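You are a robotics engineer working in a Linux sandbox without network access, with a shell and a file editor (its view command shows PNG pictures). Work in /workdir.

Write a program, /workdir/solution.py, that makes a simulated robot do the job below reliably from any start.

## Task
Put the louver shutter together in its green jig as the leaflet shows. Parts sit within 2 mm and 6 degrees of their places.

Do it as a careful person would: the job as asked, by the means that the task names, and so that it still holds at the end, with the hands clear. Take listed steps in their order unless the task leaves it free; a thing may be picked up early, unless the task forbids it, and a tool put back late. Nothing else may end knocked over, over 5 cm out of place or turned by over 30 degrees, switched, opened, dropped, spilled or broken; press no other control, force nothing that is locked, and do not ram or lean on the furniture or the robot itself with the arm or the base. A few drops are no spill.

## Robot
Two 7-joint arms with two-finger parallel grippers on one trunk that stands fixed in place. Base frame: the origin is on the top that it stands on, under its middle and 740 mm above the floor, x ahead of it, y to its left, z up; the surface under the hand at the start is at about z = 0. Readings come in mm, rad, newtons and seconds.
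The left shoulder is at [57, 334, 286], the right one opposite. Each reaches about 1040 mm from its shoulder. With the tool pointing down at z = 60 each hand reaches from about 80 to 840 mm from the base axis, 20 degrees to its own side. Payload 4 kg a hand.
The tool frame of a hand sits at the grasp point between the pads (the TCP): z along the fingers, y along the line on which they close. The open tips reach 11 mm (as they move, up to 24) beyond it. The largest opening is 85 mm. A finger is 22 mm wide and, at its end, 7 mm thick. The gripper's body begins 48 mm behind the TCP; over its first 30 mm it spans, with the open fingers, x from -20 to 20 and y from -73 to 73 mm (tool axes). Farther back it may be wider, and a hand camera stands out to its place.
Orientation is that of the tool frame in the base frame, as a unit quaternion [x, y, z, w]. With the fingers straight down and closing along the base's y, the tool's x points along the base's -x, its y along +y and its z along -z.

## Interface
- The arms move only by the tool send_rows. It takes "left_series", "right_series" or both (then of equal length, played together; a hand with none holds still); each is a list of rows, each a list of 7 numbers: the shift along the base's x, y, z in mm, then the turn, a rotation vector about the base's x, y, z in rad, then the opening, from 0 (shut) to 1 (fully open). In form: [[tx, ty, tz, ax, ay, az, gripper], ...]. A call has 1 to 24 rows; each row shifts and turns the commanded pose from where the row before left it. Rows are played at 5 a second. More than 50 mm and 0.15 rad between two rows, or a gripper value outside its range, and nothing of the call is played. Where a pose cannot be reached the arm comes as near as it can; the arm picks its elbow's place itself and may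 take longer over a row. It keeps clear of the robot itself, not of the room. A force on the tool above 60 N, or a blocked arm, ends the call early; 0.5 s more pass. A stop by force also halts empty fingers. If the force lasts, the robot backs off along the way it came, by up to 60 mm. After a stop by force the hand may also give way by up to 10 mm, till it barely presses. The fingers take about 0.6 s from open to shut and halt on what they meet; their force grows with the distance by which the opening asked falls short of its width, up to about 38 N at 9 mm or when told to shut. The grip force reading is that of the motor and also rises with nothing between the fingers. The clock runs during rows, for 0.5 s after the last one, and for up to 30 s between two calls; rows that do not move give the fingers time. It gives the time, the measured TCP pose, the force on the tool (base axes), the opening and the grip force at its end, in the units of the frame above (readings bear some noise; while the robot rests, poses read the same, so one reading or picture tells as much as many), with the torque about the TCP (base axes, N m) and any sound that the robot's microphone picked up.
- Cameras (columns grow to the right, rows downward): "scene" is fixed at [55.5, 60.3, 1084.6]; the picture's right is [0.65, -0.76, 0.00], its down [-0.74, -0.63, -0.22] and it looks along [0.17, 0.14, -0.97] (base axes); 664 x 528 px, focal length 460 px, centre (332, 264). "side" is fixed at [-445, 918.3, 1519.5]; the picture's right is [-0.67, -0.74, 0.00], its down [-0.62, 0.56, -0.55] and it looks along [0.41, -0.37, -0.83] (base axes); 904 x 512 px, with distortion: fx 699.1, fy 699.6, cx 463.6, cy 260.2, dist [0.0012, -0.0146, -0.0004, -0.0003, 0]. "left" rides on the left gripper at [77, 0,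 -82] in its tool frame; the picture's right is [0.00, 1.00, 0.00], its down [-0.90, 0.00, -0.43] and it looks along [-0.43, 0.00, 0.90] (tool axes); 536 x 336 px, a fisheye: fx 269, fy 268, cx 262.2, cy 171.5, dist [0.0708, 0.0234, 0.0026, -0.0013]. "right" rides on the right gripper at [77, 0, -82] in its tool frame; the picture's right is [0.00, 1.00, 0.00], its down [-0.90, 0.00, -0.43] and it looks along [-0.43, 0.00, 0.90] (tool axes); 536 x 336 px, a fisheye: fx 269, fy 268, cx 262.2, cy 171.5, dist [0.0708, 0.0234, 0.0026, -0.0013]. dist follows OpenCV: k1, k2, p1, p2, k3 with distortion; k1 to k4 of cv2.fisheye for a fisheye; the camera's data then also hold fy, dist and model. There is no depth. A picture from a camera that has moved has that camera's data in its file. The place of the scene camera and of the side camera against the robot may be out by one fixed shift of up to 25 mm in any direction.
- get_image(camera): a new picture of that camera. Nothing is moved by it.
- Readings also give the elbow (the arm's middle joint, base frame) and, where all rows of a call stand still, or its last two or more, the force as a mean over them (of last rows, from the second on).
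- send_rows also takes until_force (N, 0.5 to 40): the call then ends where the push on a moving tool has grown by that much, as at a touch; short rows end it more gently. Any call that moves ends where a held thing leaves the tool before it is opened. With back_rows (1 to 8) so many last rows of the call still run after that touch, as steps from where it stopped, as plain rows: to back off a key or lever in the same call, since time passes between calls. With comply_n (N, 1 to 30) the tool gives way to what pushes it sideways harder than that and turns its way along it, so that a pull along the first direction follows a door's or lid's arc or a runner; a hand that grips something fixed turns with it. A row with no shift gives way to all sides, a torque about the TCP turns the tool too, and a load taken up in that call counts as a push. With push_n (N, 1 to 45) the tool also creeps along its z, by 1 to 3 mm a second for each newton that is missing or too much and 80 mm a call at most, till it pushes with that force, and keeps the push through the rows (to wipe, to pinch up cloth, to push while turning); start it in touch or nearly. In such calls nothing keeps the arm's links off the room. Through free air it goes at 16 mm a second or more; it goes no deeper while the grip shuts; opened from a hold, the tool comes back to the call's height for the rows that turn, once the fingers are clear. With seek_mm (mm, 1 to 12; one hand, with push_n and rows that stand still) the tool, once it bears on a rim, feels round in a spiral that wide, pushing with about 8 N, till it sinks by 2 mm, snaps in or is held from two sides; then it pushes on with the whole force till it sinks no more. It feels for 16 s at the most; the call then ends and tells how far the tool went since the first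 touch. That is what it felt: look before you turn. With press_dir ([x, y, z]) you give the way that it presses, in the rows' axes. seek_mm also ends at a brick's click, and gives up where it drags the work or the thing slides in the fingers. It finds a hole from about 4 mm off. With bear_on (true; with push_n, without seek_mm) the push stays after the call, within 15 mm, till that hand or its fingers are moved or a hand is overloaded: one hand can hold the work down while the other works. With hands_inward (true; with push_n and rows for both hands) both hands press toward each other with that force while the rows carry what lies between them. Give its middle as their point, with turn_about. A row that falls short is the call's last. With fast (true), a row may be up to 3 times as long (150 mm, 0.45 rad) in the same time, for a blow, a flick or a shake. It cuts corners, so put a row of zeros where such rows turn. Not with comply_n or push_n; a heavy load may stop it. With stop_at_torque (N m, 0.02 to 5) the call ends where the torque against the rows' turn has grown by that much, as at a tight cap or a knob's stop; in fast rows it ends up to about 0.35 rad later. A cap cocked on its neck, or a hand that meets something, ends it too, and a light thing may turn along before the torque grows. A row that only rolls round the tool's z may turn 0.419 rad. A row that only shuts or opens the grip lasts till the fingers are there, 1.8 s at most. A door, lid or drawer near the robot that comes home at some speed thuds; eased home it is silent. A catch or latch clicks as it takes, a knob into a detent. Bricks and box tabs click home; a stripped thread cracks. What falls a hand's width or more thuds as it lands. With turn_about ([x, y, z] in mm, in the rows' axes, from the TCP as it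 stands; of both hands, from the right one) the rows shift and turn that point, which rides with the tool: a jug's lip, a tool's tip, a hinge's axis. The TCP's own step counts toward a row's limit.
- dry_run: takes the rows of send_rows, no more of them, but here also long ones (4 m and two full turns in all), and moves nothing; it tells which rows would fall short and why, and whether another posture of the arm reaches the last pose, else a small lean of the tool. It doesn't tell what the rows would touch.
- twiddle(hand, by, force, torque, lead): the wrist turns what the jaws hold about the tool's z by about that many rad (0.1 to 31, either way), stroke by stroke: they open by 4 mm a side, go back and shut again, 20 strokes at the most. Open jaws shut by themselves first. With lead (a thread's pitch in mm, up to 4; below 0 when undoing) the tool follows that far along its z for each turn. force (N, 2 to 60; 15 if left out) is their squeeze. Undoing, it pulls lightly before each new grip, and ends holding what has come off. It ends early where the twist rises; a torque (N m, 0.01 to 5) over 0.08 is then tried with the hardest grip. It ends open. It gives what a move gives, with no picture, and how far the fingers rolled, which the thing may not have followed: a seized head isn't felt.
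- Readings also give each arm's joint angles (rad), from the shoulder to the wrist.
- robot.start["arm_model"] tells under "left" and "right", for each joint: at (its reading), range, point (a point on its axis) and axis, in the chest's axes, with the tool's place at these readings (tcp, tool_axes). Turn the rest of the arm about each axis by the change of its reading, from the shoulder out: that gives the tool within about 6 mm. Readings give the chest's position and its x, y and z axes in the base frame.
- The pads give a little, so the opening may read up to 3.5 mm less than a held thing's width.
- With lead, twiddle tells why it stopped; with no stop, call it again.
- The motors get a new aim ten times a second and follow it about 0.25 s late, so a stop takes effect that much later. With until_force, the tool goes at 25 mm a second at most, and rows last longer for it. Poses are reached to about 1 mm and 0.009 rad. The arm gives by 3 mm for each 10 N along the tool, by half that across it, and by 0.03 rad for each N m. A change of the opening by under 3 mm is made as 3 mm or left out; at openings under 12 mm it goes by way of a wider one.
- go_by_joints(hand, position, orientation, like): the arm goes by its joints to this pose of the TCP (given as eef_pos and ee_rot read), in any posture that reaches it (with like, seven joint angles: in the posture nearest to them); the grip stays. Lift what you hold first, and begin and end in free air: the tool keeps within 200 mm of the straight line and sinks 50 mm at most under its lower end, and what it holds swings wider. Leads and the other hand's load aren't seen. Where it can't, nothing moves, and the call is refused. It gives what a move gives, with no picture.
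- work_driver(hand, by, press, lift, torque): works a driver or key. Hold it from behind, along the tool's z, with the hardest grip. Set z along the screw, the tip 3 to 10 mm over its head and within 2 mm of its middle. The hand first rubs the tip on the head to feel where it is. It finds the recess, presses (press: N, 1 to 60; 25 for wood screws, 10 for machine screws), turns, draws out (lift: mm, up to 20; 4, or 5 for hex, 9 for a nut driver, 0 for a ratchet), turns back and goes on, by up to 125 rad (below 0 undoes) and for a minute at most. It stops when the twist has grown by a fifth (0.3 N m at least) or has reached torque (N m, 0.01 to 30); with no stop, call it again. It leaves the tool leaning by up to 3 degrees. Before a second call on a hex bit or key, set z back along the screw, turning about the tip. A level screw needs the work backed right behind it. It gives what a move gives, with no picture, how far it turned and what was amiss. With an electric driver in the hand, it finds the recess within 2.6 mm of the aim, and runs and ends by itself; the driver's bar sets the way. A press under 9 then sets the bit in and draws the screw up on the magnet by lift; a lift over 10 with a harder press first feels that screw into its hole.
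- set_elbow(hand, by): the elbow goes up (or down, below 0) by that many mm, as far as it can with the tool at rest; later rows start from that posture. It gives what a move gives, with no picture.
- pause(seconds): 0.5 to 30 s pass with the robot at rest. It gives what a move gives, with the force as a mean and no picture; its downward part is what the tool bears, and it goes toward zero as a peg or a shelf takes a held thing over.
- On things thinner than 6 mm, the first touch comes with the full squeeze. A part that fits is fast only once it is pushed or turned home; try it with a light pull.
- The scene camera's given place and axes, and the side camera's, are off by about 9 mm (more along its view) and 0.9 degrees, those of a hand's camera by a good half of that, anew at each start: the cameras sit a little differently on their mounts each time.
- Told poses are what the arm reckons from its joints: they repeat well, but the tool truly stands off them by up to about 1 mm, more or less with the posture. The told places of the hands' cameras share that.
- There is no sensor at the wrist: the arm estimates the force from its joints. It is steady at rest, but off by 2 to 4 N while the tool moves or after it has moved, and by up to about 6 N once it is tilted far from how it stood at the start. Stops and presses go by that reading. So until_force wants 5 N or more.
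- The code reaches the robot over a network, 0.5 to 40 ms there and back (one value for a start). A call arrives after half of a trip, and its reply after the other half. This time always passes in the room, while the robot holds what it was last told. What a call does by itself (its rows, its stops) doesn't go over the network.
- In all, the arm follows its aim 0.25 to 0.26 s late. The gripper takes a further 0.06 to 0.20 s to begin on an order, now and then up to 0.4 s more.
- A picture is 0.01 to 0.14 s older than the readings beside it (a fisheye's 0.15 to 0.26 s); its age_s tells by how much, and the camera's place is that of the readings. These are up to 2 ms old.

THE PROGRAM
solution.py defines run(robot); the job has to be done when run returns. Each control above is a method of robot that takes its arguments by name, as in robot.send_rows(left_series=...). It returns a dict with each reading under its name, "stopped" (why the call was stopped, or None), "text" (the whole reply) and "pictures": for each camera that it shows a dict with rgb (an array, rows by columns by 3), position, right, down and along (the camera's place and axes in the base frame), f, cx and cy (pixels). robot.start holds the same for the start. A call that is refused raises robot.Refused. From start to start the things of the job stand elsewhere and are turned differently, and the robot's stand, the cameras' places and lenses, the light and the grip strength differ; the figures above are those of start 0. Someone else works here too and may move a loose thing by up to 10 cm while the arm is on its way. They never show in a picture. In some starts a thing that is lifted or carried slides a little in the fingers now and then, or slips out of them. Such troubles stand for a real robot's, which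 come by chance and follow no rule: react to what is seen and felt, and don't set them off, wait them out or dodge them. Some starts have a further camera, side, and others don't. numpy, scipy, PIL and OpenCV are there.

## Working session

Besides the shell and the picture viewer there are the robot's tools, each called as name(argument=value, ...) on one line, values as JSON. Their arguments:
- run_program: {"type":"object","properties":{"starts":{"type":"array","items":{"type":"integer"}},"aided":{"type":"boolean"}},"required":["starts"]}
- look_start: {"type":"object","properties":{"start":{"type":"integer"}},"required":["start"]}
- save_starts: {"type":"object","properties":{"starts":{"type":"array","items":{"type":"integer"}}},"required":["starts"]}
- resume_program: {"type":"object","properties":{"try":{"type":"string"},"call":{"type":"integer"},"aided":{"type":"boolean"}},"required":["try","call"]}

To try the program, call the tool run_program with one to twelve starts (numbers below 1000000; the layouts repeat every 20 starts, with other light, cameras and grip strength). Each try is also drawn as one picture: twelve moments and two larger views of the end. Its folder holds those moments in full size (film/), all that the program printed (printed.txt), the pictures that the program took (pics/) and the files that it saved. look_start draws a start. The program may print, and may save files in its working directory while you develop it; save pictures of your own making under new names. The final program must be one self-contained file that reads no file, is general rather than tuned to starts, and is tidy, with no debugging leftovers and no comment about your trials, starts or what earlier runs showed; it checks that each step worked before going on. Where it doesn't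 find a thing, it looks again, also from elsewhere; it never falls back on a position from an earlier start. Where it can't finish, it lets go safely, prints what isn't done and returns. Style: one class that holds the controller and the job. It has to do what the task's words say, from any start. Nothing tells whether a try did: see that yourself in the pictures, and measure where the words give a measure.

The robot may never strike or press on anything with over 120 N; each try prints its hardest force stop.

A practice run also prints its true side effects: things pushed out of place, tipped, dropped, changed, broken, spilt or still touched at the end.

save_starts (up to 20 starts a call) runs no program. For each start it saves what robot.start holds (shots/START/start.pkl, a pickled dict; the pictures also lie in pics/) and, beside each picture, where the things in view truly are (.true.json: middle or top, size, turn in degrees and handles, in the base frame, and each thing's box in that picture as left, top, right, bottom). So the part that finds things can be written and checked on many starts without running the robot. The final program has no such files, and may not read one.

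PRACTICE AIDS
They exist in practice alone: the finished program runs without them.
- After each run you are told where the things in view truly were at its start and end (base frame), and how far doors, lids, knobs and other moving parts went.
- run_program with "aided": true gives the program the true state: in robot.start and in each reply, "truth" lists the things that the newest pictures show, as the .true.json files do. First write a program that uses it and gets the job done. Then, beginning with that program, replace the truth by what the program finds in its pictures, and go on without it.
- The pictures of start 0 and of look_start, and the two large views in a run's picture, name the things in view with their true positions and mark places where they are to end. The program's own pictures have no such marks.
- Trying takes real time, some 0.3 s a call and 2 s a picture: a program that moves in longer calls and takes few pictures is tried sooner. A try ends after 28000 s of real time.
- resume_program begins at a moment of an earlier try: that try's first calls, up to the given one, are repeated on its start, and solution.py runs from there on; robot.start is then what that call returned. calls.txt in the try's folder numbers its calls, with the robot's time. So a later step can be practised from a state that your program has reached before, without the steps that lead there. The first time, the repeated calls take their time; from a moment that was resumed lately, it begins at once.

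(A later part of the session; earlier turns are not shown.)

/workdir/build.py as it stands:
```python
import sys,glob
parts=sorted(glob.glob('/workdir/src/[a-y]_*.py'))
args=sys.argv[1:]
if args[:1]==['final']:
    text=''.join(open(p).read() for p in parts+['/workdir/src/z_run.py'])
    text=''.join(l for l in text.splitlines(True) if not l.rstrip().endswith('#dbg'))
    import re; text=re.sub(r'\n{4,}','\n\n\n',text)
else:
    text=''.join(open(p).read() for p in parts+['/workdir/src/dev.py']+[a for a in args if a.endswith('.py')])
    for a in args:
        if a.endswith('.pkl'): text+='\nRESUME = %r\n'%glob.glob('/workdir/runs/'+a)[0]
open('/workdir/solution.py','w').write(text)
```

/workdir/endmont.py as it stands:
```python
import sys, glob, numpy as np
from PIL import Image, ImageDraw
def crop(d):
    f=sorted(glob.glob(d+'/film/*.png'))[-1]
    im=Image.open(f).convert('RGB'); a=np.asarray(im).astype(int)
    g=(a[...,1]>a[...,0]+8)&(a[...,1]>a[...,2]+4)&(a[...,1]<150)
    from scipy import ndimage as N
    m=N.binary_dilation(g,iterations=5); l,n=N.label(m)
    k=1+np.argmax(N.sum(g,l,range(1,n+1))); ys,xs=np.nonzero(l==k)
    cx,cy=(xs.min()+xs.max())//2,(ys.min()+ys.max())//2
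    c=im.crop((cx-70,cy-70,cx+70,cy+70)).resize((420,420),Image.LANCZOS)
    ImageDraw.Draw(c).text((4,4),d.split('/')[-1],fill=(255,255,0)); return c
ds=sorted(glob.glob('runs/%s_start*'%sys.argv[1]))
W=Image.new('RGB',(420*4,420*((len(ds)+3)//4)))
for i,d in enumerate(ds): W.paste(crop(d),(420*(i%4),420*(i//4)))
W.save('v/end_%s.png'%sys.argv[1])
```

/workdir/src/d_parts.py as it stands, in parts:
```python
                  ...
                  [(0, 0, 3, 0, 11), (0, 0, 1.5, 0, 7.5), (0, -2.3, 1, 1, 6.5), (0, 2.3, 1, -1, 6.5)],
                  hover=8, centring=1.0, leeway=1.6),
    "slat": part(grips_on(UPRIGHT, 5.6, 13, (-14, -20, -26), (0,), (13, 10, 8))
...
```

run_program(starts=[117,118,119,120,122,123,124,125,129,141,126,130])

```text
start 117: the program ran to its end; ended at 1216 s after 776 calls; force stops 0; side effects: none; picture: runs/049_start117/film.png
truly, at the start (base frame, mm): hinge stile middle [331.0, 248.0, 14.0], turned -180.0 degrees; plain stile middle [357.0, 326.0, 14.0], turned 179.0 degrees; shutter rail middle [595.0, -239.0, 14.0], turned -98.0 degrees; cover strip middle [310.0, 379.0, 5.0], turned 0.0 degrees; shutter rail middle [491.0, -408.0, 14.0], turned 37.0 degrees; cover strip middle [440.0, 512.0, 5.0], turned -15.0 degrees; corner peg middle [503.0, 102.0, 19.0], turned -163.0 degrees; corner peg middle [524.0, 207.0, 19.0], turned 157.0 degrees; corner peg middle [492.0, 44.0, 19.0], turned 122.0 degrees; corner peg middle [157.0, -205.0, 19.0], turned 68.0 degrees; louver slat middle [302.0, -226.0, 22.0], turned -90.0 degrees; louver slat middle [302.0, -254.0, 22.0], turned -90.0 degrees; louver slat middle [302.0, -282.0, 22.0], turned -90.0 degrees; louver slat middle [302.0, -310.0, 22.0],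 turned -90.0 degrees; louver slat middle [302.0, -338.0, 22.0], turned -90.0 degrees; louver slat middle [302.0, -366.0, 22.0], turned -90.0 degrees
truly, at the end (base frame, mm): hinge stile middle [256.0, 20.0, 26.0], turned -90.0 degrees; plain stile middle [415.0, 20.0, 26.0], turned -90.0 degrees; shutter rail middle [337.0, -110.0, 26.0], turned 90.0 degrees; cover strip middle [414.0, 21.0, 45.0], turned -90.0 degrees; shutter rail middle [336.0, 150.0, 26.0], turned 90.0 degrees; cover strip middle [259.0, 21.0, 45.0], turned -90.0 degrees; corner peg middle [259.0, 150.0, 34.0], turned -146.0 degrees; corner peg middle [415.0, 150.0, 34.0], turned -146.0 degrees; corner peg middle [415.0, -110.0, 34.0], turned 79.0 degrees; corner peg middle [259.0, -110.0, 34.0], turned 56.0 degrees; louver slat middle [337.0, 106.0, 28.0], turned -90.0 degrees; louver slat middle [337.0, 77.0, 28.0], turned -90.0 degrees; louver slat middle [338.0, 48.0, 28.0], turned -90.0 degrees; louver slat middle [338.0, 19.0, 28.0], turned -90.0 degrees; louver slat middle [338.0, -10.0, 28.0], turned -90.0 degrees; louver slat middle [338.0, -39.0, 28.0], turned -90.0 degrees
plain stile: the plain stile is not where it was
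slat 3: it does not go in
The shutter is together.

start 118: the program ran to its end; ended at 916 s after 615 calls; force stops 0; side effects: none; picture: runs/049_start118/film.png
truly, at the start (base frame, mm): hinge stile middle [371.0, 126.0, 14.0], turned -6.0 degrees; plain stile middle [261.0, 232.0, 14.0], turned 178.0 degrees; shutter rail middle [432.0, -410.0, 14.0], turned 0.0 degrees; cover strip middle [359.0, 291.0, 5.0], turned -2.0 degrees; shutter rail middle [494.0, -397.0, 14.0], turned -179.0 degrees; cover strip middle [375.0, 394.0, 5.0], turned -2.0 degrees; corner peg middle [461.0, 214.0, 19.0], turned 165.0 degrees; corner peg middle [453.0, -555.0, 19.0], turned 28.0 degrees; corner peg middle [392.0, -432.0, 19.0], turned -63.0 degrees; corner peg middle [488.0, 4.0, 19.0], turned 136.0 degrees; louver slat middle [302.0, -326.0, 22.0], turned -90.0 degrees; louver slat middle [302.0, -354.0, 22.0], turned -90.0 degrees; louver slat middle [302.0, -382.0, 22.0], turned -90.0 degrees; louver slat middle [302.0, -410.0, 22.0], turned -90.0 degrees; louver slat middle [302.0, -438.0, 22.0], turned -90.0 degrees; louver slat middle [302.0, -466.0, 22.0], turned -90.0 degrees
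truly, at the end (base frame, mm): hinge stile middle [256.0, -80.0, 26.0], turned -90.0 degrees; plain stile middle [416.0, -80.0, 26.0], turned -90.0 degrees; shutter rail middle [338.0, 50.0, 26.0], turned 90.0 degrees; cover strip middle [415.0, -79.0, 45.0], turned -90.0 degrees; shutter rail middle [338.0, -210.0, 26.0], turned -90.0 degrees; cover strip middle [260.0, -81.0, 45.0], turned -90.0 degrees; corner peg middle [415.0, 50.0, 34.0], turned -168.0 degrees; corner peg middle [416.0, -210.0, 34.0], turned 59.0 degrees; corner peg middle [259.0, -210.0, 34.0], turned -33.0 degrees; corner peg middle [259.0, 50.0, 34.0], turned 101.0 degrees; louver slat middle [337.0, 7.0, 28.0], turned -90.0 degrees; louver slat middle [338.0, -22.0, 28.0], turned -90.0 degrees; louver slat middle [338.0, -51.0, 28.0], turned -90.0 degrees; louver slat middle [338.0, -80.0, 28.0], turned -90.0 degrees; louver slat middle [338.0, -109.0, 28.0], turned -90.0 degrees; louver slat middle [338.0, -138.0, 28.0], turned -90.0 degrees
The shutter is together.

start 119: the program ran to its end; ended at 968 s after 636 calls; force stops 0; side effects: none; picture: runs/049_start119/film.png
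truly, at the start (base frame, mm): hinge stile middle [360.0, 241.0, 14.0], turned -178.0 degrees; plain stile middle [319.0, 317.0, 14.0], turned 176.0 degrees; shutter rail middle [368.0, -475.0, 14.0], turned 106.0 degrees; cover strip middle [362.0, 381.0, 5.0], turned 1.0 degrees; shutter rail middle [514.0, -344.0, 14.0], turned -179.0 degrees; cover strip middle [334.0, 477.0, 5.0], turned 170.0 degrees; corner peg middle [495.0, 112.0, 19.0], turned 116.0 degrees; corner peg middle [415.0, -343.0, 19.0], turned 173.0 degrees; corner peg middle [363.0, -177.0, 19.0], turned -70.0 degrees; corner peg middle [629.0, -283.0, 19.0], turned 155.0 degrees; louver slat middle [302.0, -226.0, 22.0], turned -90.0 degrees; louver slat middle [302.0, -254.0, 22.0], turned -90.0 degrees; louver slat middle [302.0, -282.0, 22.0], turned -90.0 degrees; louver slat middle [302.0, -310.0, 22.0], turned -90.0 degrees; louver slat middle [302.0, -338.0, 22.0], turned -90.0 degrees; louver slat middle [302.0, -366.0, 22.0], turned -90.0 degrees
truly, at the end (base frame, mm): hinge stile middle [256.0, 20.0, 26.0], turned -90.0 degrees; plain stile middle [415.0, 20.0, 26.0], turned -90.0 degrees; shutter rail middle [337.0, -110.0, 26.0], turned 90.0 degrees; cover strip middle [415.0, 20.0, 45.0], turned -90.0 degrees; shutter rail middle [336.0, 150.0, 26.0], turned -90.0 degrees; cover strip middle [259.0, 20.0, 45.0], turned 91.0 degrees; corner peg middle [258.0, 150.0, 34.0], turned -167.0 degrees; corner peg middle [416.0, -110.0, 34.0], turned 173.0 degrees; corner peg middle [259.0, -110.0, 34.0], turned -78.0 degrees; corner peg middle [415.0, 150.0, 34.0], turned -101.0 degrees; louver slat middle [338.0, 106.0, 28.0], turned -90.0 degrees; louver slat middle [336.0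, 77.0, 28.0], turned -90.0 degrees; louver slat middle [338.0, 48.0, 28.0], turned -90.0 degrees; louver slat middle [336.0, 19.0, 28.0], turned -90.0 degrees; louver slat middle [336.0, -10.0, 28.0], turned -90.0 degrees; louver slat middle [337.0, -39.0, 28.0], turned -90.0 degrees
The shutter is together.

start 120: the program ran to its end; ended at 1150 s after 717 calls; force stops 0; side effects: none; picture: runs/049_start120/film.png
truly, at the start (base frame, mm): hinge stile middle [205.0, 453.0, 14.0], turned 174.0 degrees; plain stile middle [285.0, 532.0, 14.0], turned 177.0 degrees; shutter rail middle [339.0, -200.0, 14.0], turned 176.0 degrees; cover strip middle [277.0, 590.0, 5.0], turned 0.0 degrees; shutter rail middle [520.0, -81.0, 14.0], turned -79.0 degrees; cover strip middle [320.0, 653.0, 5.0], turned 0.0 degrees; corner peg middle [336.0, -14.0, 19.0], turned 83.0 degrees; corner peg middle [262.0, 12.0, 19.0], turned 154.0 degrees; corner peg middle [366.0, -59.0, 19.0], turned 104.0 degrees; corner peg middle [349.0, 18.0, 19.0], turned -73.0 degrees; louver slat middle [202.0, -26.0, 22.0], turned -90.0 degrees; louver slat middle [202.0, -54.0, 22.0], turned -90.0 degrees; louver slat middle [202.0, -82.0, 22.0], turned -90.0 degrees; louver slat middle [202.0, -110.0, 22.0], turned -90.0 degrees; louver slat middle [202.0, -138.0, 22.0], turned -90.0 degrees; louver slat middle [202.0, -166.0, 22.0], turned -90.0 degrees
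truly, at the end (base frame, mm): hinge stile middle [156.0, 220.0, 26.0], turned -90.0 degrees; plain stile middle [315.0, 220.0, 26.0], turned -90.0 degrees; shutter rail middle [237.0, 89.0, 26.0], turned -90.0 degrees; cover strip middle [315.0, 221.0, 45.0], turned -90.0 degrees; shutter rail middle [236.0, 350.0, 26.0], turned 90.0 degrees; cover strip middle [159.0, 220.0, 45.0], turned -89.0 degrees; corner peg middle [315.0, 350.0, 34.0], turned 147.0 degrees; corner peg middle [158.0, 350.0, 34.0], turned 35.0 degrees; corner peg middle [315.0, 90.0, 34.0], turned 169.0 degrees; corner peg middle [159.0, 89.0, 34.0], turned -11.0 degrees; louver slat middle [237.0, 306.0, 28.0], turned -90.0 degrees; louver slat middle [238.0, 277.0, 28.0], turned -90.0 degrees; louver slat middle [238.0, 248.0, 28.0], turned -90.0 degrees; louver slat middle [237.0, 219.0, 28.0], turned -90.0 degrees; louver slat middle [236.0, 190.0, 28.0], turned -90.0 degrees; louver slat middle [238.0, 161.0, 28.0], turned -90.0 degrees
plain stile: the left hand did not get through: stopped in row 8 (left hand): the held thing left the tool; the commanded pose is now the measured one
The shutter is together.

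start 122: the program ran to its end; ended at 946 s after 622 calls; force stops 0; side effects: none; picture: runs/049_start122/film.png
truly, at the start (base frame, mm): hinge stile middle [336.0, 249.0, 14.0], turned -173.0 degrees; plain stile middle [392.0, 334.0, 14.0], turned 179.0 degrees; shutter rail middle [425.0, -277.0, 14.0], turned -3.0 degrees; cover strip middle [333.0, 390.0, 5.0], turned 2.0 degrees; shutter rail middle [544.0, -366.0, 14.0], turned -153.0 degrees; cover strip middle [324.0, 499.0, 5.0], turned -173.0 degrees; corner peg middle [489.0, -180.0, 19.0], turned 100.0 degrees; corner peg middle [210.0, -32.0, 19.0], turned -62.0 degrees; corner peg middle [482.0, -95.0, 19.0], turned -34.0 degrees; corner peg middle [465.0, 94.0, 19.0], turned -44.0 degrees; louver slat middle [302.0, -226.0, 22.0], turned -90.0 degrees; louver slat middle [302.0, -254.0, 22.0], turned -90.0 degrees; louver slat middle [302.0, -282.0, 22.0], turned -90.0 degrees; louver slat middle [302.0, -310.0, 22.0], turned -90.0 degrees; louver slat middle [302.0, -338.0, 22.0], turned -90.0 degrees; louver slat middle [302.0, -366.0, 22.0], turned -90.0 degrees
truly, at the end (base frame, mm): hinge stile middle [256.0, 20.0, 26.0], turned -90.0 degrees; plain stile middle [415.0, 20.0, 26.0], turned -90.0 degrees; shutter rail middle [337.0, 150.0, 26.0], turned -90.0 degrees; cover strip middle [415.0, 21.0, 45.0], turned -90.0 degrees; shutter rail middle [338.0, -110.0, 26.0], turned -90.0 degrees; cover strip middle [259.0, 21.0, 45.0], turned 91.0 degrees; corner peg middle [415.0, -110.0, 34.0], turned 79.0 degrees; corner peg middle [259.0, 150.0, 34.0], turned -119.0 degrees; corner peg middle [260.0, -110.0, 34.0], turned -56.0 degrees; corner peg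 middle [415.0, 150.0, 34.0], turned -11.0 degrees; louver slat middle [337.0, 106.0, 28.0], turned -90.0 degrees; louver slat middle [338.0, 77.0, 28.0], turned -90.0 degrees; louver slat middle [338.0, 48.0, 28.0], turned -90.0 degrees; louver slat middle [338.0, 19.0, 28.0], turned -90.0 degrees; louver slat middle [338.0, -10.0, 28.0], turned -90.0 degrees; louver slat middle [338.0, -39.0, 28.0], turned -90.0 degrees
The shutter is together.

start 123: the program ran to its end; ended at 1178 s after 780 calls; force stops 0; side effects: none; picture: runs/049_start123/film.png
truly, at the start (base frame, mm): hinge stile middle [335.0, 257.0, 14.0], turned -177.0 degrees; plain stile middle [306.0, 343.0, 14.0], turned 178.0 degrees; shutter rail middle [445.0, -295.0, 14.0], turned 1.0 degrees; cover strip middle [308.0, 415.0, 5.0], turned 1.0 degrees; shutter rail middle [515.0, -327.0, 14.0], turned -3.0 degrees; cover strip middle [330.0, 515.0, 5.0], turned 12.0 degrees; corner peg middle [515.0, 141.0, 19.0], turned -10.0 degrees; corner peg middle [654.0, -231.0, 19.0], turned -62.0 degrees; corner peg middle [507.0, -185.0, 19.0], turned 98.0 degrees; corner peg middle [395.0, -353.0, 19.0], turned 39.0 degrees; louver slat middle [302.0, -226.0, 22.0], turned -90.0 degrees; louver slat middle [302.0, -254.0, 22.0], turned -90.0 degrees; louver slat middle [302.0, -282.0, 22.0], turned -90.0 degrees; louver slat middle [302.0, -310.0, 22.0], turned -90.0 degrees; louver slat middle [302.0, -338.0, 22.0], turned -90.0 degrees; louver slat middle [302.0, -366.0, 22.0], turned -90.0 degrees
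truly, at the end (base frame, mm): hinge stile middle [256.0, 20.0, 26.0], turned -90.0 degrees; plain stile middle [415.0, 20.0, 26.0], turned -90.0 degrees; shutter rail middle [338.0, 150.0, 26.0], turned -90.0 degrees; cover strip middle [415.0, 21.0, 45.0], turned -90.0 degrees; shutter rail middle [338.0, -111.0, 26.0], turned -90.0 degrees; cover strip middle [259.0, 20.0, 45.0], turned -90.0 degrees; corner peg middle [259.0, 150.0, 34.0], turned 11.0 degrees; corner peg middle [415.0, 150.0, 34.0], turned 169.0 degrees; corner peg middle [259.0, -110.0, 34.0], turned 57.0 degrees; corner peg middle [415.0, -110.0, 34.0], turned 34.0 degrees; louver slat middle [338.0, 106.0, 28.0], turned -90.0 degrees; louver slat middle [337.0, 77.0, 28.0], turned -90.0 degrees; louver slat middle [336.0, 48.0, 28.0], turned -90.0 degrees; louver slat middle [338.0, 19.0, 28.0], turned -90.0 degrees; louver slat middle [337.0, -10.0, 28.0], turned -90.0 degrees; louver slat middle [338.0, -39.0, 28.0], turned -90.0 degrees
cover 1: the cover was moved as the hand came down
The shutter is together.

start 124: the program ran to its end; ended at 989 s after 658 calls; force stops 0; side effects: none; picture: runs/049_start124/film.png
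truly, at the start (base frame, mm): hinge stile middle [301.0, 343.0, 14.0], turned 175.0 degrees; plain stile middle [330.0, 412.0, 14.0], turned -179.0 degrees; shutter rail middle [370.0, -267.0, 14.0], turned -4.0 degrees; cover strip middle [268.0, 518.0, 5.0], turned -3.0 degrees; shutter rail middle [515.0, -271.0, 14.0], turned -177.0 degrees; cover strip middle [315.0, 591.0, 5.0], turned -2.0 degrees; corner peg middle [193.0, -77.0, 19.0], turned -52.0 degrees; corner peg middle [430.0, 165.0, 5.0], turned -90.0 degrees; corner peg middle [507.0, -129.0, 19.0], turned 65.0 degrees; corner peg middle [426.0, -86.0, 19.0], turned -100.0 degrees; louver slat middle [252.0, -126.0, 22.0], turned -90.0 degrees; louver slat middle [252.0, -154.0, 22.0], turned -90.0 degrees; louver slat middle [252.0, -182.0, 22.0], turned -90.0 degrees; louver slat middle [252.0, -210.0, 22.0], turned -90.0 degrees; louver slat middle [252.0, -238.0, 22.0], turned -90.0 degrees; louver slat middle [252.0, -266.0, 22.0], turned -90.0 degrees
truly, at the end (base frame, mm): hinge stile middle [206.0, 120.0, 26.0], turned -90.0 degrees; plain stile middle [365.0, 120.0, 26.0], turned -90.0 degrees; shutter rail middle [286.0, 250.0, 26.0], turned -90.0 degrees; cover strip middle [365.0, 120.0, 45.0], turned -89.0 degrees; shutter rail middle [287.0, -11.0, 26.0], turned 90.0 degrees; cover strip middle [209.0, 120.0, 45.0], turned -90.0 degrees; corner peg middle [209.0, 250.0, 34.0], turned -146.0 degrees; corner peg middle [366.0, -11.0, 34.0], turned -56.0 degrees; corner peg middle [365.0, 250.0, 34.0], turned 57.0 degrees; corner peg middle [209.0, -10.0, 34.0], turned -169.0 degrees; louver slat middle [288.0, 207.0, 28.0], turned -90.0 degrees; louver slat middle [287.0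, 178.0, 28.0], turned -90.0 degrees; louver slat middle [287.0, 149.0, 28.0], turned -90.0 degrees; louver slat middle [287.0, 120.0, 28.0], turned -90.0 degrees; louver slat middle [287.0, 91.0, 28.0], turned -90.0 degrees; louver slat middle [287.0, 62.0, 28.0], turned -90.0 degrees
The shutter is together.

start 125: the program ran to its end; ended at 978 s after 662 calls; force stops 0; side effects: none; picture: runs/049_start125/film.png
truly, at the start (base frame, mm): hinge stile middle [325.0, 350.0, 14.0], turned 174.0 degrees; plain stile middle [343.0, 426.0, 14.0], turned 177.0 degrees; shutter rail middle [277.0, -367.0, 14.0], turned -101.0 degrees; cover strip middle [348.0, 532.0, 5.0], turned -16.0 degrees; shutter rail middle [580.0, -274.0, 14.0], turned -158.0 degrees; cover strip middle [295.0, 646.0, 5.0], turned -175.0 degrees; corner peg middle [459.0, -106.0, 19.0], turned 66.0 degrees; corner peg middle [298.0, -95.0, 19.0], turned 28.0 degrees; corner peg middle [414.0, 16.0, 19.0], turned 29.0 degrees; corner peg middle [464.0, 246.0, 19.0], turned -88.0 degrees; louver slat middle [252.0, -126.0, 22.0], turned -90.0 degrees; louver slat middle [252.0, -154.0, 22.0], turned -90.0 degrees; louver slat middle [252.0, -182.0, 22.0], turned -90.0 degrees; louver slat middle [252.0, -210.0, 22.0], turned -90.0 degrees; louver slat middle [252.0, -238.0, 22.0], turned -90.0 degrees; louver slat middle [252.0, -266.0, 22.0], turned -90.0 degrees
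truly, at the end (base frame, mm): hinge stile middle [206.0, 120.0, 26.0], turned -90.0 degrees; plain stile middle [365.0, 120.0, 26.0], turned -90.0 degrees; shutter rail middle [287.0, -11.0, 26.0], turned -90.0 degrees; cover strip middle [365.0, 119.0, 45.0], turned -90.0 degrees; shutter rail middle [288.0, 250.0, 26.0], turned -90.0 degrees; cover strip middle [209.0, 120.0, 45.0], turned 90.0 degrees; corner peg middle [365.0, -10.0, 34.0], turned 57.0 degrees; corner peg middle [209.0, -10.0, 34.0], turned -33.0 degrees; corner peg middle [209.0, 250.0, 34.0], turned 56.0 degrees; corner peg middle [365.0, 250.0, 34.0], turned 12.0 degrees; louver slat middle [288.0, 206.0, 28.0], turned -90.0 degrees; louver slat middle [287.0, 177.0, 28.0], turned -90.0 degrees; louver slat middle [288.0, 148.0, 28.0], turned -90.0 degrees; louver slat middle [287.0, 119.0, 28.0], turned -90.0 degrees; louver slat middle [288.0, 90.0, 28.0], turned -90.0 degrees; louver slat middle [286.0, 61.0, 28.0], turned -90.0 degrees
The shutter is together.

start 129: the program ran to its end; ended at 1080 s after 713 calls; force stops 0; side effects: none; picture: runs/049_start129/film.png
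truly, at the start (base frame, mm): hinge stile middle [338.0, 385.0, 14.0], turned -178.0 degrees; plain stile middle [366.0, 469.0, 14.0], turned 175.0 degrees; shutter rail middle [430.0, -127.0, 14.0], turned 5.0 degrees; cover strip middle [308.0, 572.0, 5.0], turned 3.0 degrees; shutter rail middle [514.0, -182.0, 14.0], turned 1.0 degrees; cover strip middle [456.0, 641.0, 5.0], turned 5.0 degrees; corner peg middle [512.0, -34.0, 19.0], turned 132.0 degrees; corner peg middle [653.0, -71.0, 19.0], turned -27.0 degrees; corner peg middle [566.0, -178.0, 19.0], turned -16.0 degrees; corner peg middle [195.0, 26.0, 19.0], turned -59.0 degrees; louver slat middle [302.0, -76.0, 22.0], turned -90.0 degrees; louver slat middle [302.0, -104.0, 22.0], turned -90.0 degrees; louver slat middle [302.0, -132.0, 22.0], turned -90.0 degrees; louver slat middle [302.0, -160.0, 22.0], turned -90.0 degrees; louver slat middle [302.0, -188.0, 22.0], turned -90.0 degrees; louver slat middle [302.0, -216.0, 22.0], turned -90.0 degrees
truly, at the end (base frame, mm): hinge stile middle [256.0, 170.0, 26.0], turned -90.0 degrees; plain stile middle [415.0, 170.0, 26.0], turned -90.0 degrees; shutter rail middle [337.0, 300.0, 26.0], turned 90.0 degrees; cover strip middle [415.0, 171.0, 45.0], turned -90.0 degrees; shutter rail middle [338.0, 40.0, 26.0], turned -90.0 degrees; cover strip middle [259.0, 170.0, 45.0], turned -89.0 degrees; corner peg middle [259.0, 40.0, 34.0], turned 169.0 degrees; corner peg middle [415.0, 300.0, 34.0], turned -33.0 degrees; corner peg middle [416.0, 40.0, 34.0], turned 23.0 degrees; corner peg middle [258.0, 300.0, 34.0], turned -168.0 degrees; louver slat middle [337.0, 256.0, 28.0], turned -90.0 degrees; louver slat middle [338.0, 227.0, 28.0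], turned -90.0 degrees; louver slat middle [337.0, 198.0, 28.0], turned -90.0 degrees; louver slat middle [338.0, 169.0, 28.0], turned -90.0 degrees; louver slat middle [337.0, 140.0, 28.0], turned -90.0 degrees; louver slat middle [337.0, 111.0, 28.0], turned -90.0 degrees
hinge stile: the hinge stile is not where it was
The shutter is together.

start 141: the program ran to its end; ended at 1120 s after 731 calls; force stops 0; side effects: none; picture: runs/049_start141/film.png
truly, at the start (base frame, mm): hinge stile middle [379.0, 398.0, 14.0], turned -178.0 degrees; plain stile middle [486.0, 472.0, 14.0], turned -4.0 degrees; shutter rail middle [419.0, -162.0, 14.0], turned 4.0 degrees; cover strip middle [393.0, 536.0, 5.0], turned 1.0 degrees; shutter rail middle [554.0, -214.0, 14.0], turned 139.0 degrees; cover strip middle [295.0, 620.0, 5.0], turned 168.0 degrees; corner peg middle [430.0, -40.0, 19.0], turned -44.0 degrees; corner peg middle [111.0, -21.0, 19.0], turned 143.0 degrees; corner peg middle [355.0, -31.0, 19.0], turned -152.0 degrees; corner peg middle [315.0, -16.0, 19.0], turned 136.0 degrees; louver slat middle [302.0, -76.0, 22.0], turned -90.0 degrees; louver slat middle [302.0, -104.0, 22.0], turned -90.0 degrees; louver slat middle [302.0, -132.0, 22.0], turned -90.0 degrees; louver slat middle [302.0, -160.0, 22.0], turned -90.0 degrees; louver slat middle [302.0, -188.0, 22.0], turned -90.0 degrees; louver slat middle [302.0, -216.0, 22.0], turned -90.0 degrees
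truly, at the end (base frame, mm): hinge stile middle [256.0, 170.0, 26.0], turned -90.0 degrees; plain stile middle [415.0, 170.0, 26.0], turned -90.0 degrees; shutter rail middle [337.0, 300.0, 26.0], turned -90.0 degrees; cover strip middle [415.0, 171.0, 45.0], turned -90.0 degrees; shutter rail middle [337.0, 40.0, 26.0], turned 90.0 degrees; cover strip middle [259.0, 170.0, 45.0], turned 90.0 degrees; corner peg middle [415.0, 300.0, 34.0], turned 11.0 degrees; corner peg middle [416.0, 40.0, 34.0], turned 169.0 degrees; corner peg middle [259.0, 40.0, 34.0], turned -147.0 degrees; corner peg middle [259.0, 300.0, 34.0], turned 34.0 degrees; louver slat middle [338.0, 257.0, 28.0], turned -90.0 degrees; louver slat middle [338.0, 228.0, 28.0], turned -90.0 degrees; louver slat middle [337.0, 199.0, 28.0], turned -90.0 degrees; louver slat middle [336.0, 170.0, 28.0], turned -90.0 degrees; louver slat middle [336.0, 141.0, 28.0], turned -90.0 degrees; louver slat middle [337.0, 112.0, 28.0], turned -90.0 degrees
slat 3: the slat did not come up: stopped in row 3 (left hand): the held thing left the tool; the commanded pose is now the measured one
slat 7: the slat did not come up: stopped in row 3 (right hand): the held thing left the tool; the commanded pose is now the measured one
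The shutter is together.

start 126: the program ran to its end; ended at 934 s after 640 calls; force stops 0; side effects: none; picture: runs/049_start126/film.png
truly, at the start (base frame, mm): hinge stile middle [339.0, 154.0, 14.0], turned -180.0 degrees; plain stile middle [303.0, 237.0, 14.0], turned 179.0 degrees; shutter rail middle [423.0, -413.0, 14.0], turned 1.0 degrees; cover strip middle [271.0, 446.0, 5.0], turned -169.0 degrees; shutter rail middle [501.0, -398.0, 14.0], turned 4.0 degrees; cover strip middle [558.0, 330.0, 5.0], turned -10.0 degrees; corner peg middle [512.0, -50.0, 19.0], turned -48.0 degrees; corner peg middle [484.0, 39.0, 19.0], turned 82.0 degrees; corner peg middle [392.0, -287.0, 19.0], turned 70.0 degrees; corner peg middle [530.0, 40.0, 19.0], turned -82.0 degrees; louver slat middle [302.0, -326.0, 22.0], turned -90.0 degrees; louver slat middle [302.0, -354.0, 22.0], turned -90.0 degrees; louver slat middle [302.0, -382.0, 22.0], turned -90.0 degrees; louver slat middle [302.0, -410.0, 22.0], turned -90.0 degrees; louver slat middle [302.0, -438.0, 22.0], turned -90.0 degrees; louver slat middle [302.0, -466.0, 22.0], turned -90.0 degrees
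truly, at the end (base frame, mm): hinge stile middle [256.0, -79.0, 26.0], turned -90.0 degrees; plain stile middle [416.0, -80.0, 26.0], turned -90.0 degrees; shutter rail middle [337.0, 50.0, 26.0], turned 90.0 degrees; cover strip middle [259.0, -80.0, 45.0], turned 91.0 degrees; shutter rail middle [337.0, -210.0, 26.0], turned 90.0 degrees; cover strip middle [415.0, -79.0, 45.0], turned -90.0 degrees; corner peg middle [415.0, -210.0, 34.0], turned -78.0 degrees; corner peg middle [259.0, 51.0, 34.0], turned 57.0 degrees; corner peg middle [260.0, -210.0, 34.0], turned 78.0 degrees; corner peg middle [415.0, 50.0, 34.0], turned -56.0 degrees; louver slat middle [338.0, 7.0, 28.0], turned -90.0 degrees; louver slat middle [338.0, -22.0, 28.0], turned -90.0 degrees; louver slat middle [338.0, -51.0, 28.0], turned -90.0 degrees; louver slat middle [338.0, -80.0, 28.0], turned -90.0 degrees; louver slat middle [338.0, -109.0, 28.0], turned -90.0 degrees; louver slat middle [338.0, -138.0, 28.0], turned -90.0 degrees
The shutter is together.

start 130: the program ran to its end; ended at 1075 s after 686 calls; force stops 0; side effects: none; picture: runs/049_start130/film.png
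truly, at the start (base frame, mm): hinge stile middle [377.0, 255.0, 14.0], turned -180.0 degrees; plain stile middle [404.0, 327.0, 14.0], turned -176.0 degrees; shutter rail middle [414.0, -325.0, 14.0], turned 5.0 degrees; cover strip middle [377.0, 390.0, 5.0], turned 0.0 degrees; shutter rail middle [616.0, -295.0, 14.0], turned 47.0 degrees; cover strip middle [267.0, 510.0, 5.0], turned -10.0 degrees; corner peg middle [344.0, 200.0, 19.0], turned 132.0 degrees; corner peg middle [489.0, 76.0, 19.0], turned -99.0 degrees; corner peg middle [483.0, 103.0, 5.0], turned -91.0 degrees; corner peg middle [511.0, 122.0, 19.0], turned -14.0 degrees; louver slat middle [302.0, -226.0, 22.0], turned -90.0 degrees; louver slat middle [302.0, -254.0, 22.0], turned -90.0 degrees; louver slat middle [302.0, -282.0, 22.0], turned -90.0 degrees; louver slat middle [302.0, -310.0, 22.0], turned -90.0 degrees; louver slat middle [302.0, -338.0, 22.0], turned -90.0 degrees; louver slat middle [302.0, -366.0, 22.0], turned -90.0 degrees
truly, at the end (base frame, mm): hinge stile middle [256.0, 20.0, 26.0], turned -90.0 degrees; plain stile middle [415.0, 20.0, 26.0], turned -90.0 degrees; shutter rail middle [337.0, 150.0, 26.0], turned 90.0 degrees; cover strip middle [415.0, 20.0, 45.0], turned -90.0 degrees; shutter rail middle [338.0, -110.0, 26.0], turned -90.0 degrees; cover strip middle [259.0, 20.0, 45.0], turned -90.0 degrees; corner peg middle [259.0, 150.0, 34.0], turned 147.0 degrees; corner peg middle [259.0, -111.0, 34.0], turned -171.0 degrees; corner peg middle [416.0, -110.0, 34.0], turned -56.0 degrees; corner peg middle [415.0, 150.0, 34.0], turned -11.0 degrees; louver slat middle [338.0, 106.0, 28.0], turned -90.0 degrees; louver slat middle [338.0, 77.0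, 28.0], turned -90.0 degrees; louver slat middle [337.0, 48.0, 28.0], turned -90.0 degrees; louver slat middle [337.0, 19.0, 28.0], turned -90.0 degrees; louver slat middle [338.0, -10.0, 28.0], turned -90.0 degrees; louver slat middle [338.0, -39.0, 28.0], turned -90.0 degrees
peg 2: the left hand did not get through: stopped in row 13 (left hand): the held thing left the tool; the commanded pose is now the measured one
The shutter is together.
```

```bash
cd /workdir; python3 endmont.py 049; ls v/end_049.png
```

```text
v/end_049.png
```

View /workdir/v/end_049.png

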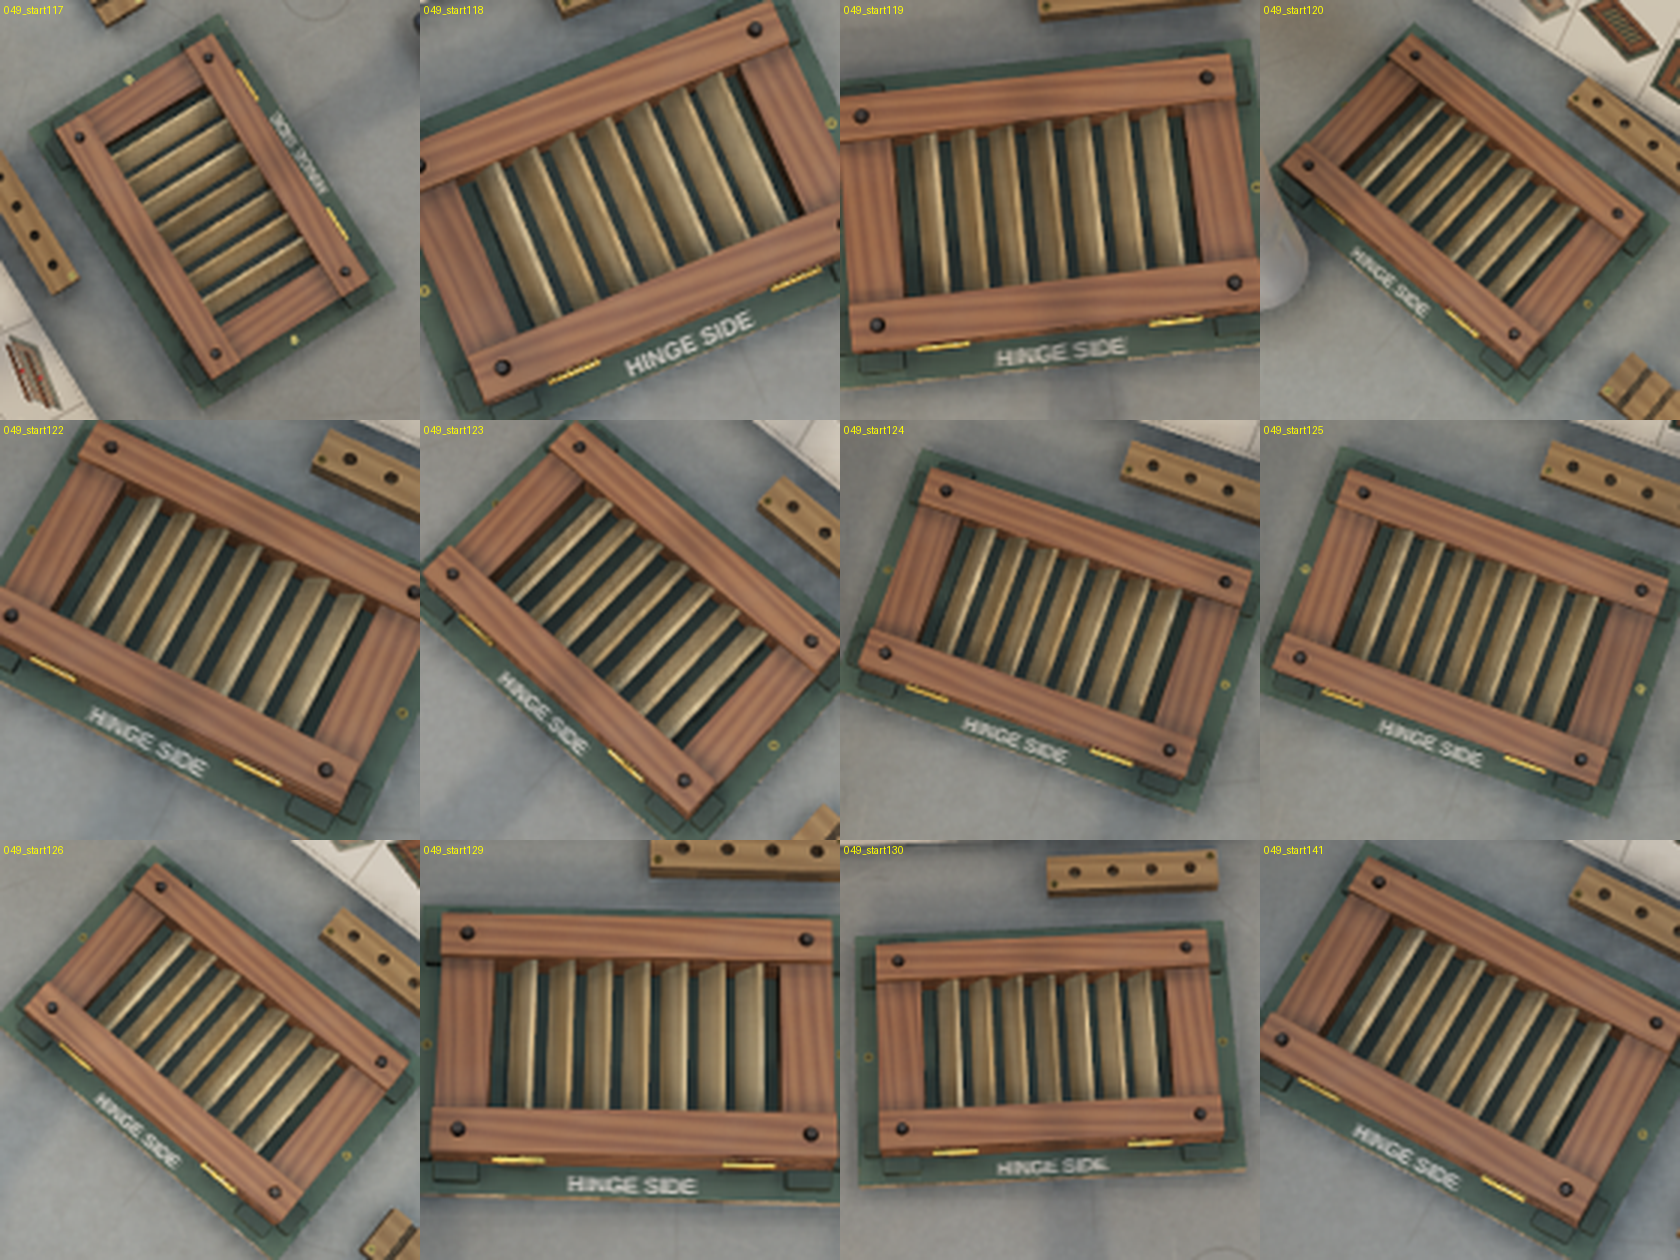

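```bash
cd /workdir; sed -i 's/centring=1.0, leeway=1.6/centring=0.7, leeway=1.6/' src/d_parts.py && python3 build.py final && awk 'length>120' solution.py; python3 -c "import solution"; diff /tmp/final_v4.py solution.py; cp solution.py /tmp/final_v5.py; grep -nE "dbg|open\(|pickle|truth|start [0-9]" solution.py; sed -n 1,30p solution.py; tail -8 solution.py
```

```text
944c944
<                   hover=8, centring=1.0, leeway=1.6),
---
>                   hover=8, centring=0.7, leeway=1.6),
"""Assemble the louver shutter in its jig.

The hand cameras are calibrated on the jig, every part is located by fitting its
edges to the pictures, and each is measured again in the hand before it is seated.
Lengths are in mm and angles in degrees unless a name says otherwise; a pose is a
4 x 4 matrix.
"""
import functools
import heapq
import itertools
from collections import Counter
from types import SimpleNamespace as Record

import cv2
import numpy as np
from numpy.linalg import inv as inverse
from scipy.linalg import block_diag
from scipy.ndimage import gaussian_filter1d, label, maximum_filter
from scipy.spatial import ConvexHull, Delaunay
from scipy.spatial.distance import cdist
from scipy.spatial.transform import Rotation

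X, Y, Z = np.eye(3)
UPRIGHT = np.eye(4)


# ---------------------------------------------------------------- poses and solids

def shift(x=0.0, y=0.0, z=0.0):
    pose = np.eye(4)
        except self.troubles as trouble:
            print(f"The hands are not parked: {trouble}.")
        empty = [place.name for place in self.places if not place.item]
        print("Not done: " + ", ".join(empty) if empty else "The shutter is together.")


def run(robot):
    ShutterAssembly(robot).run()
```

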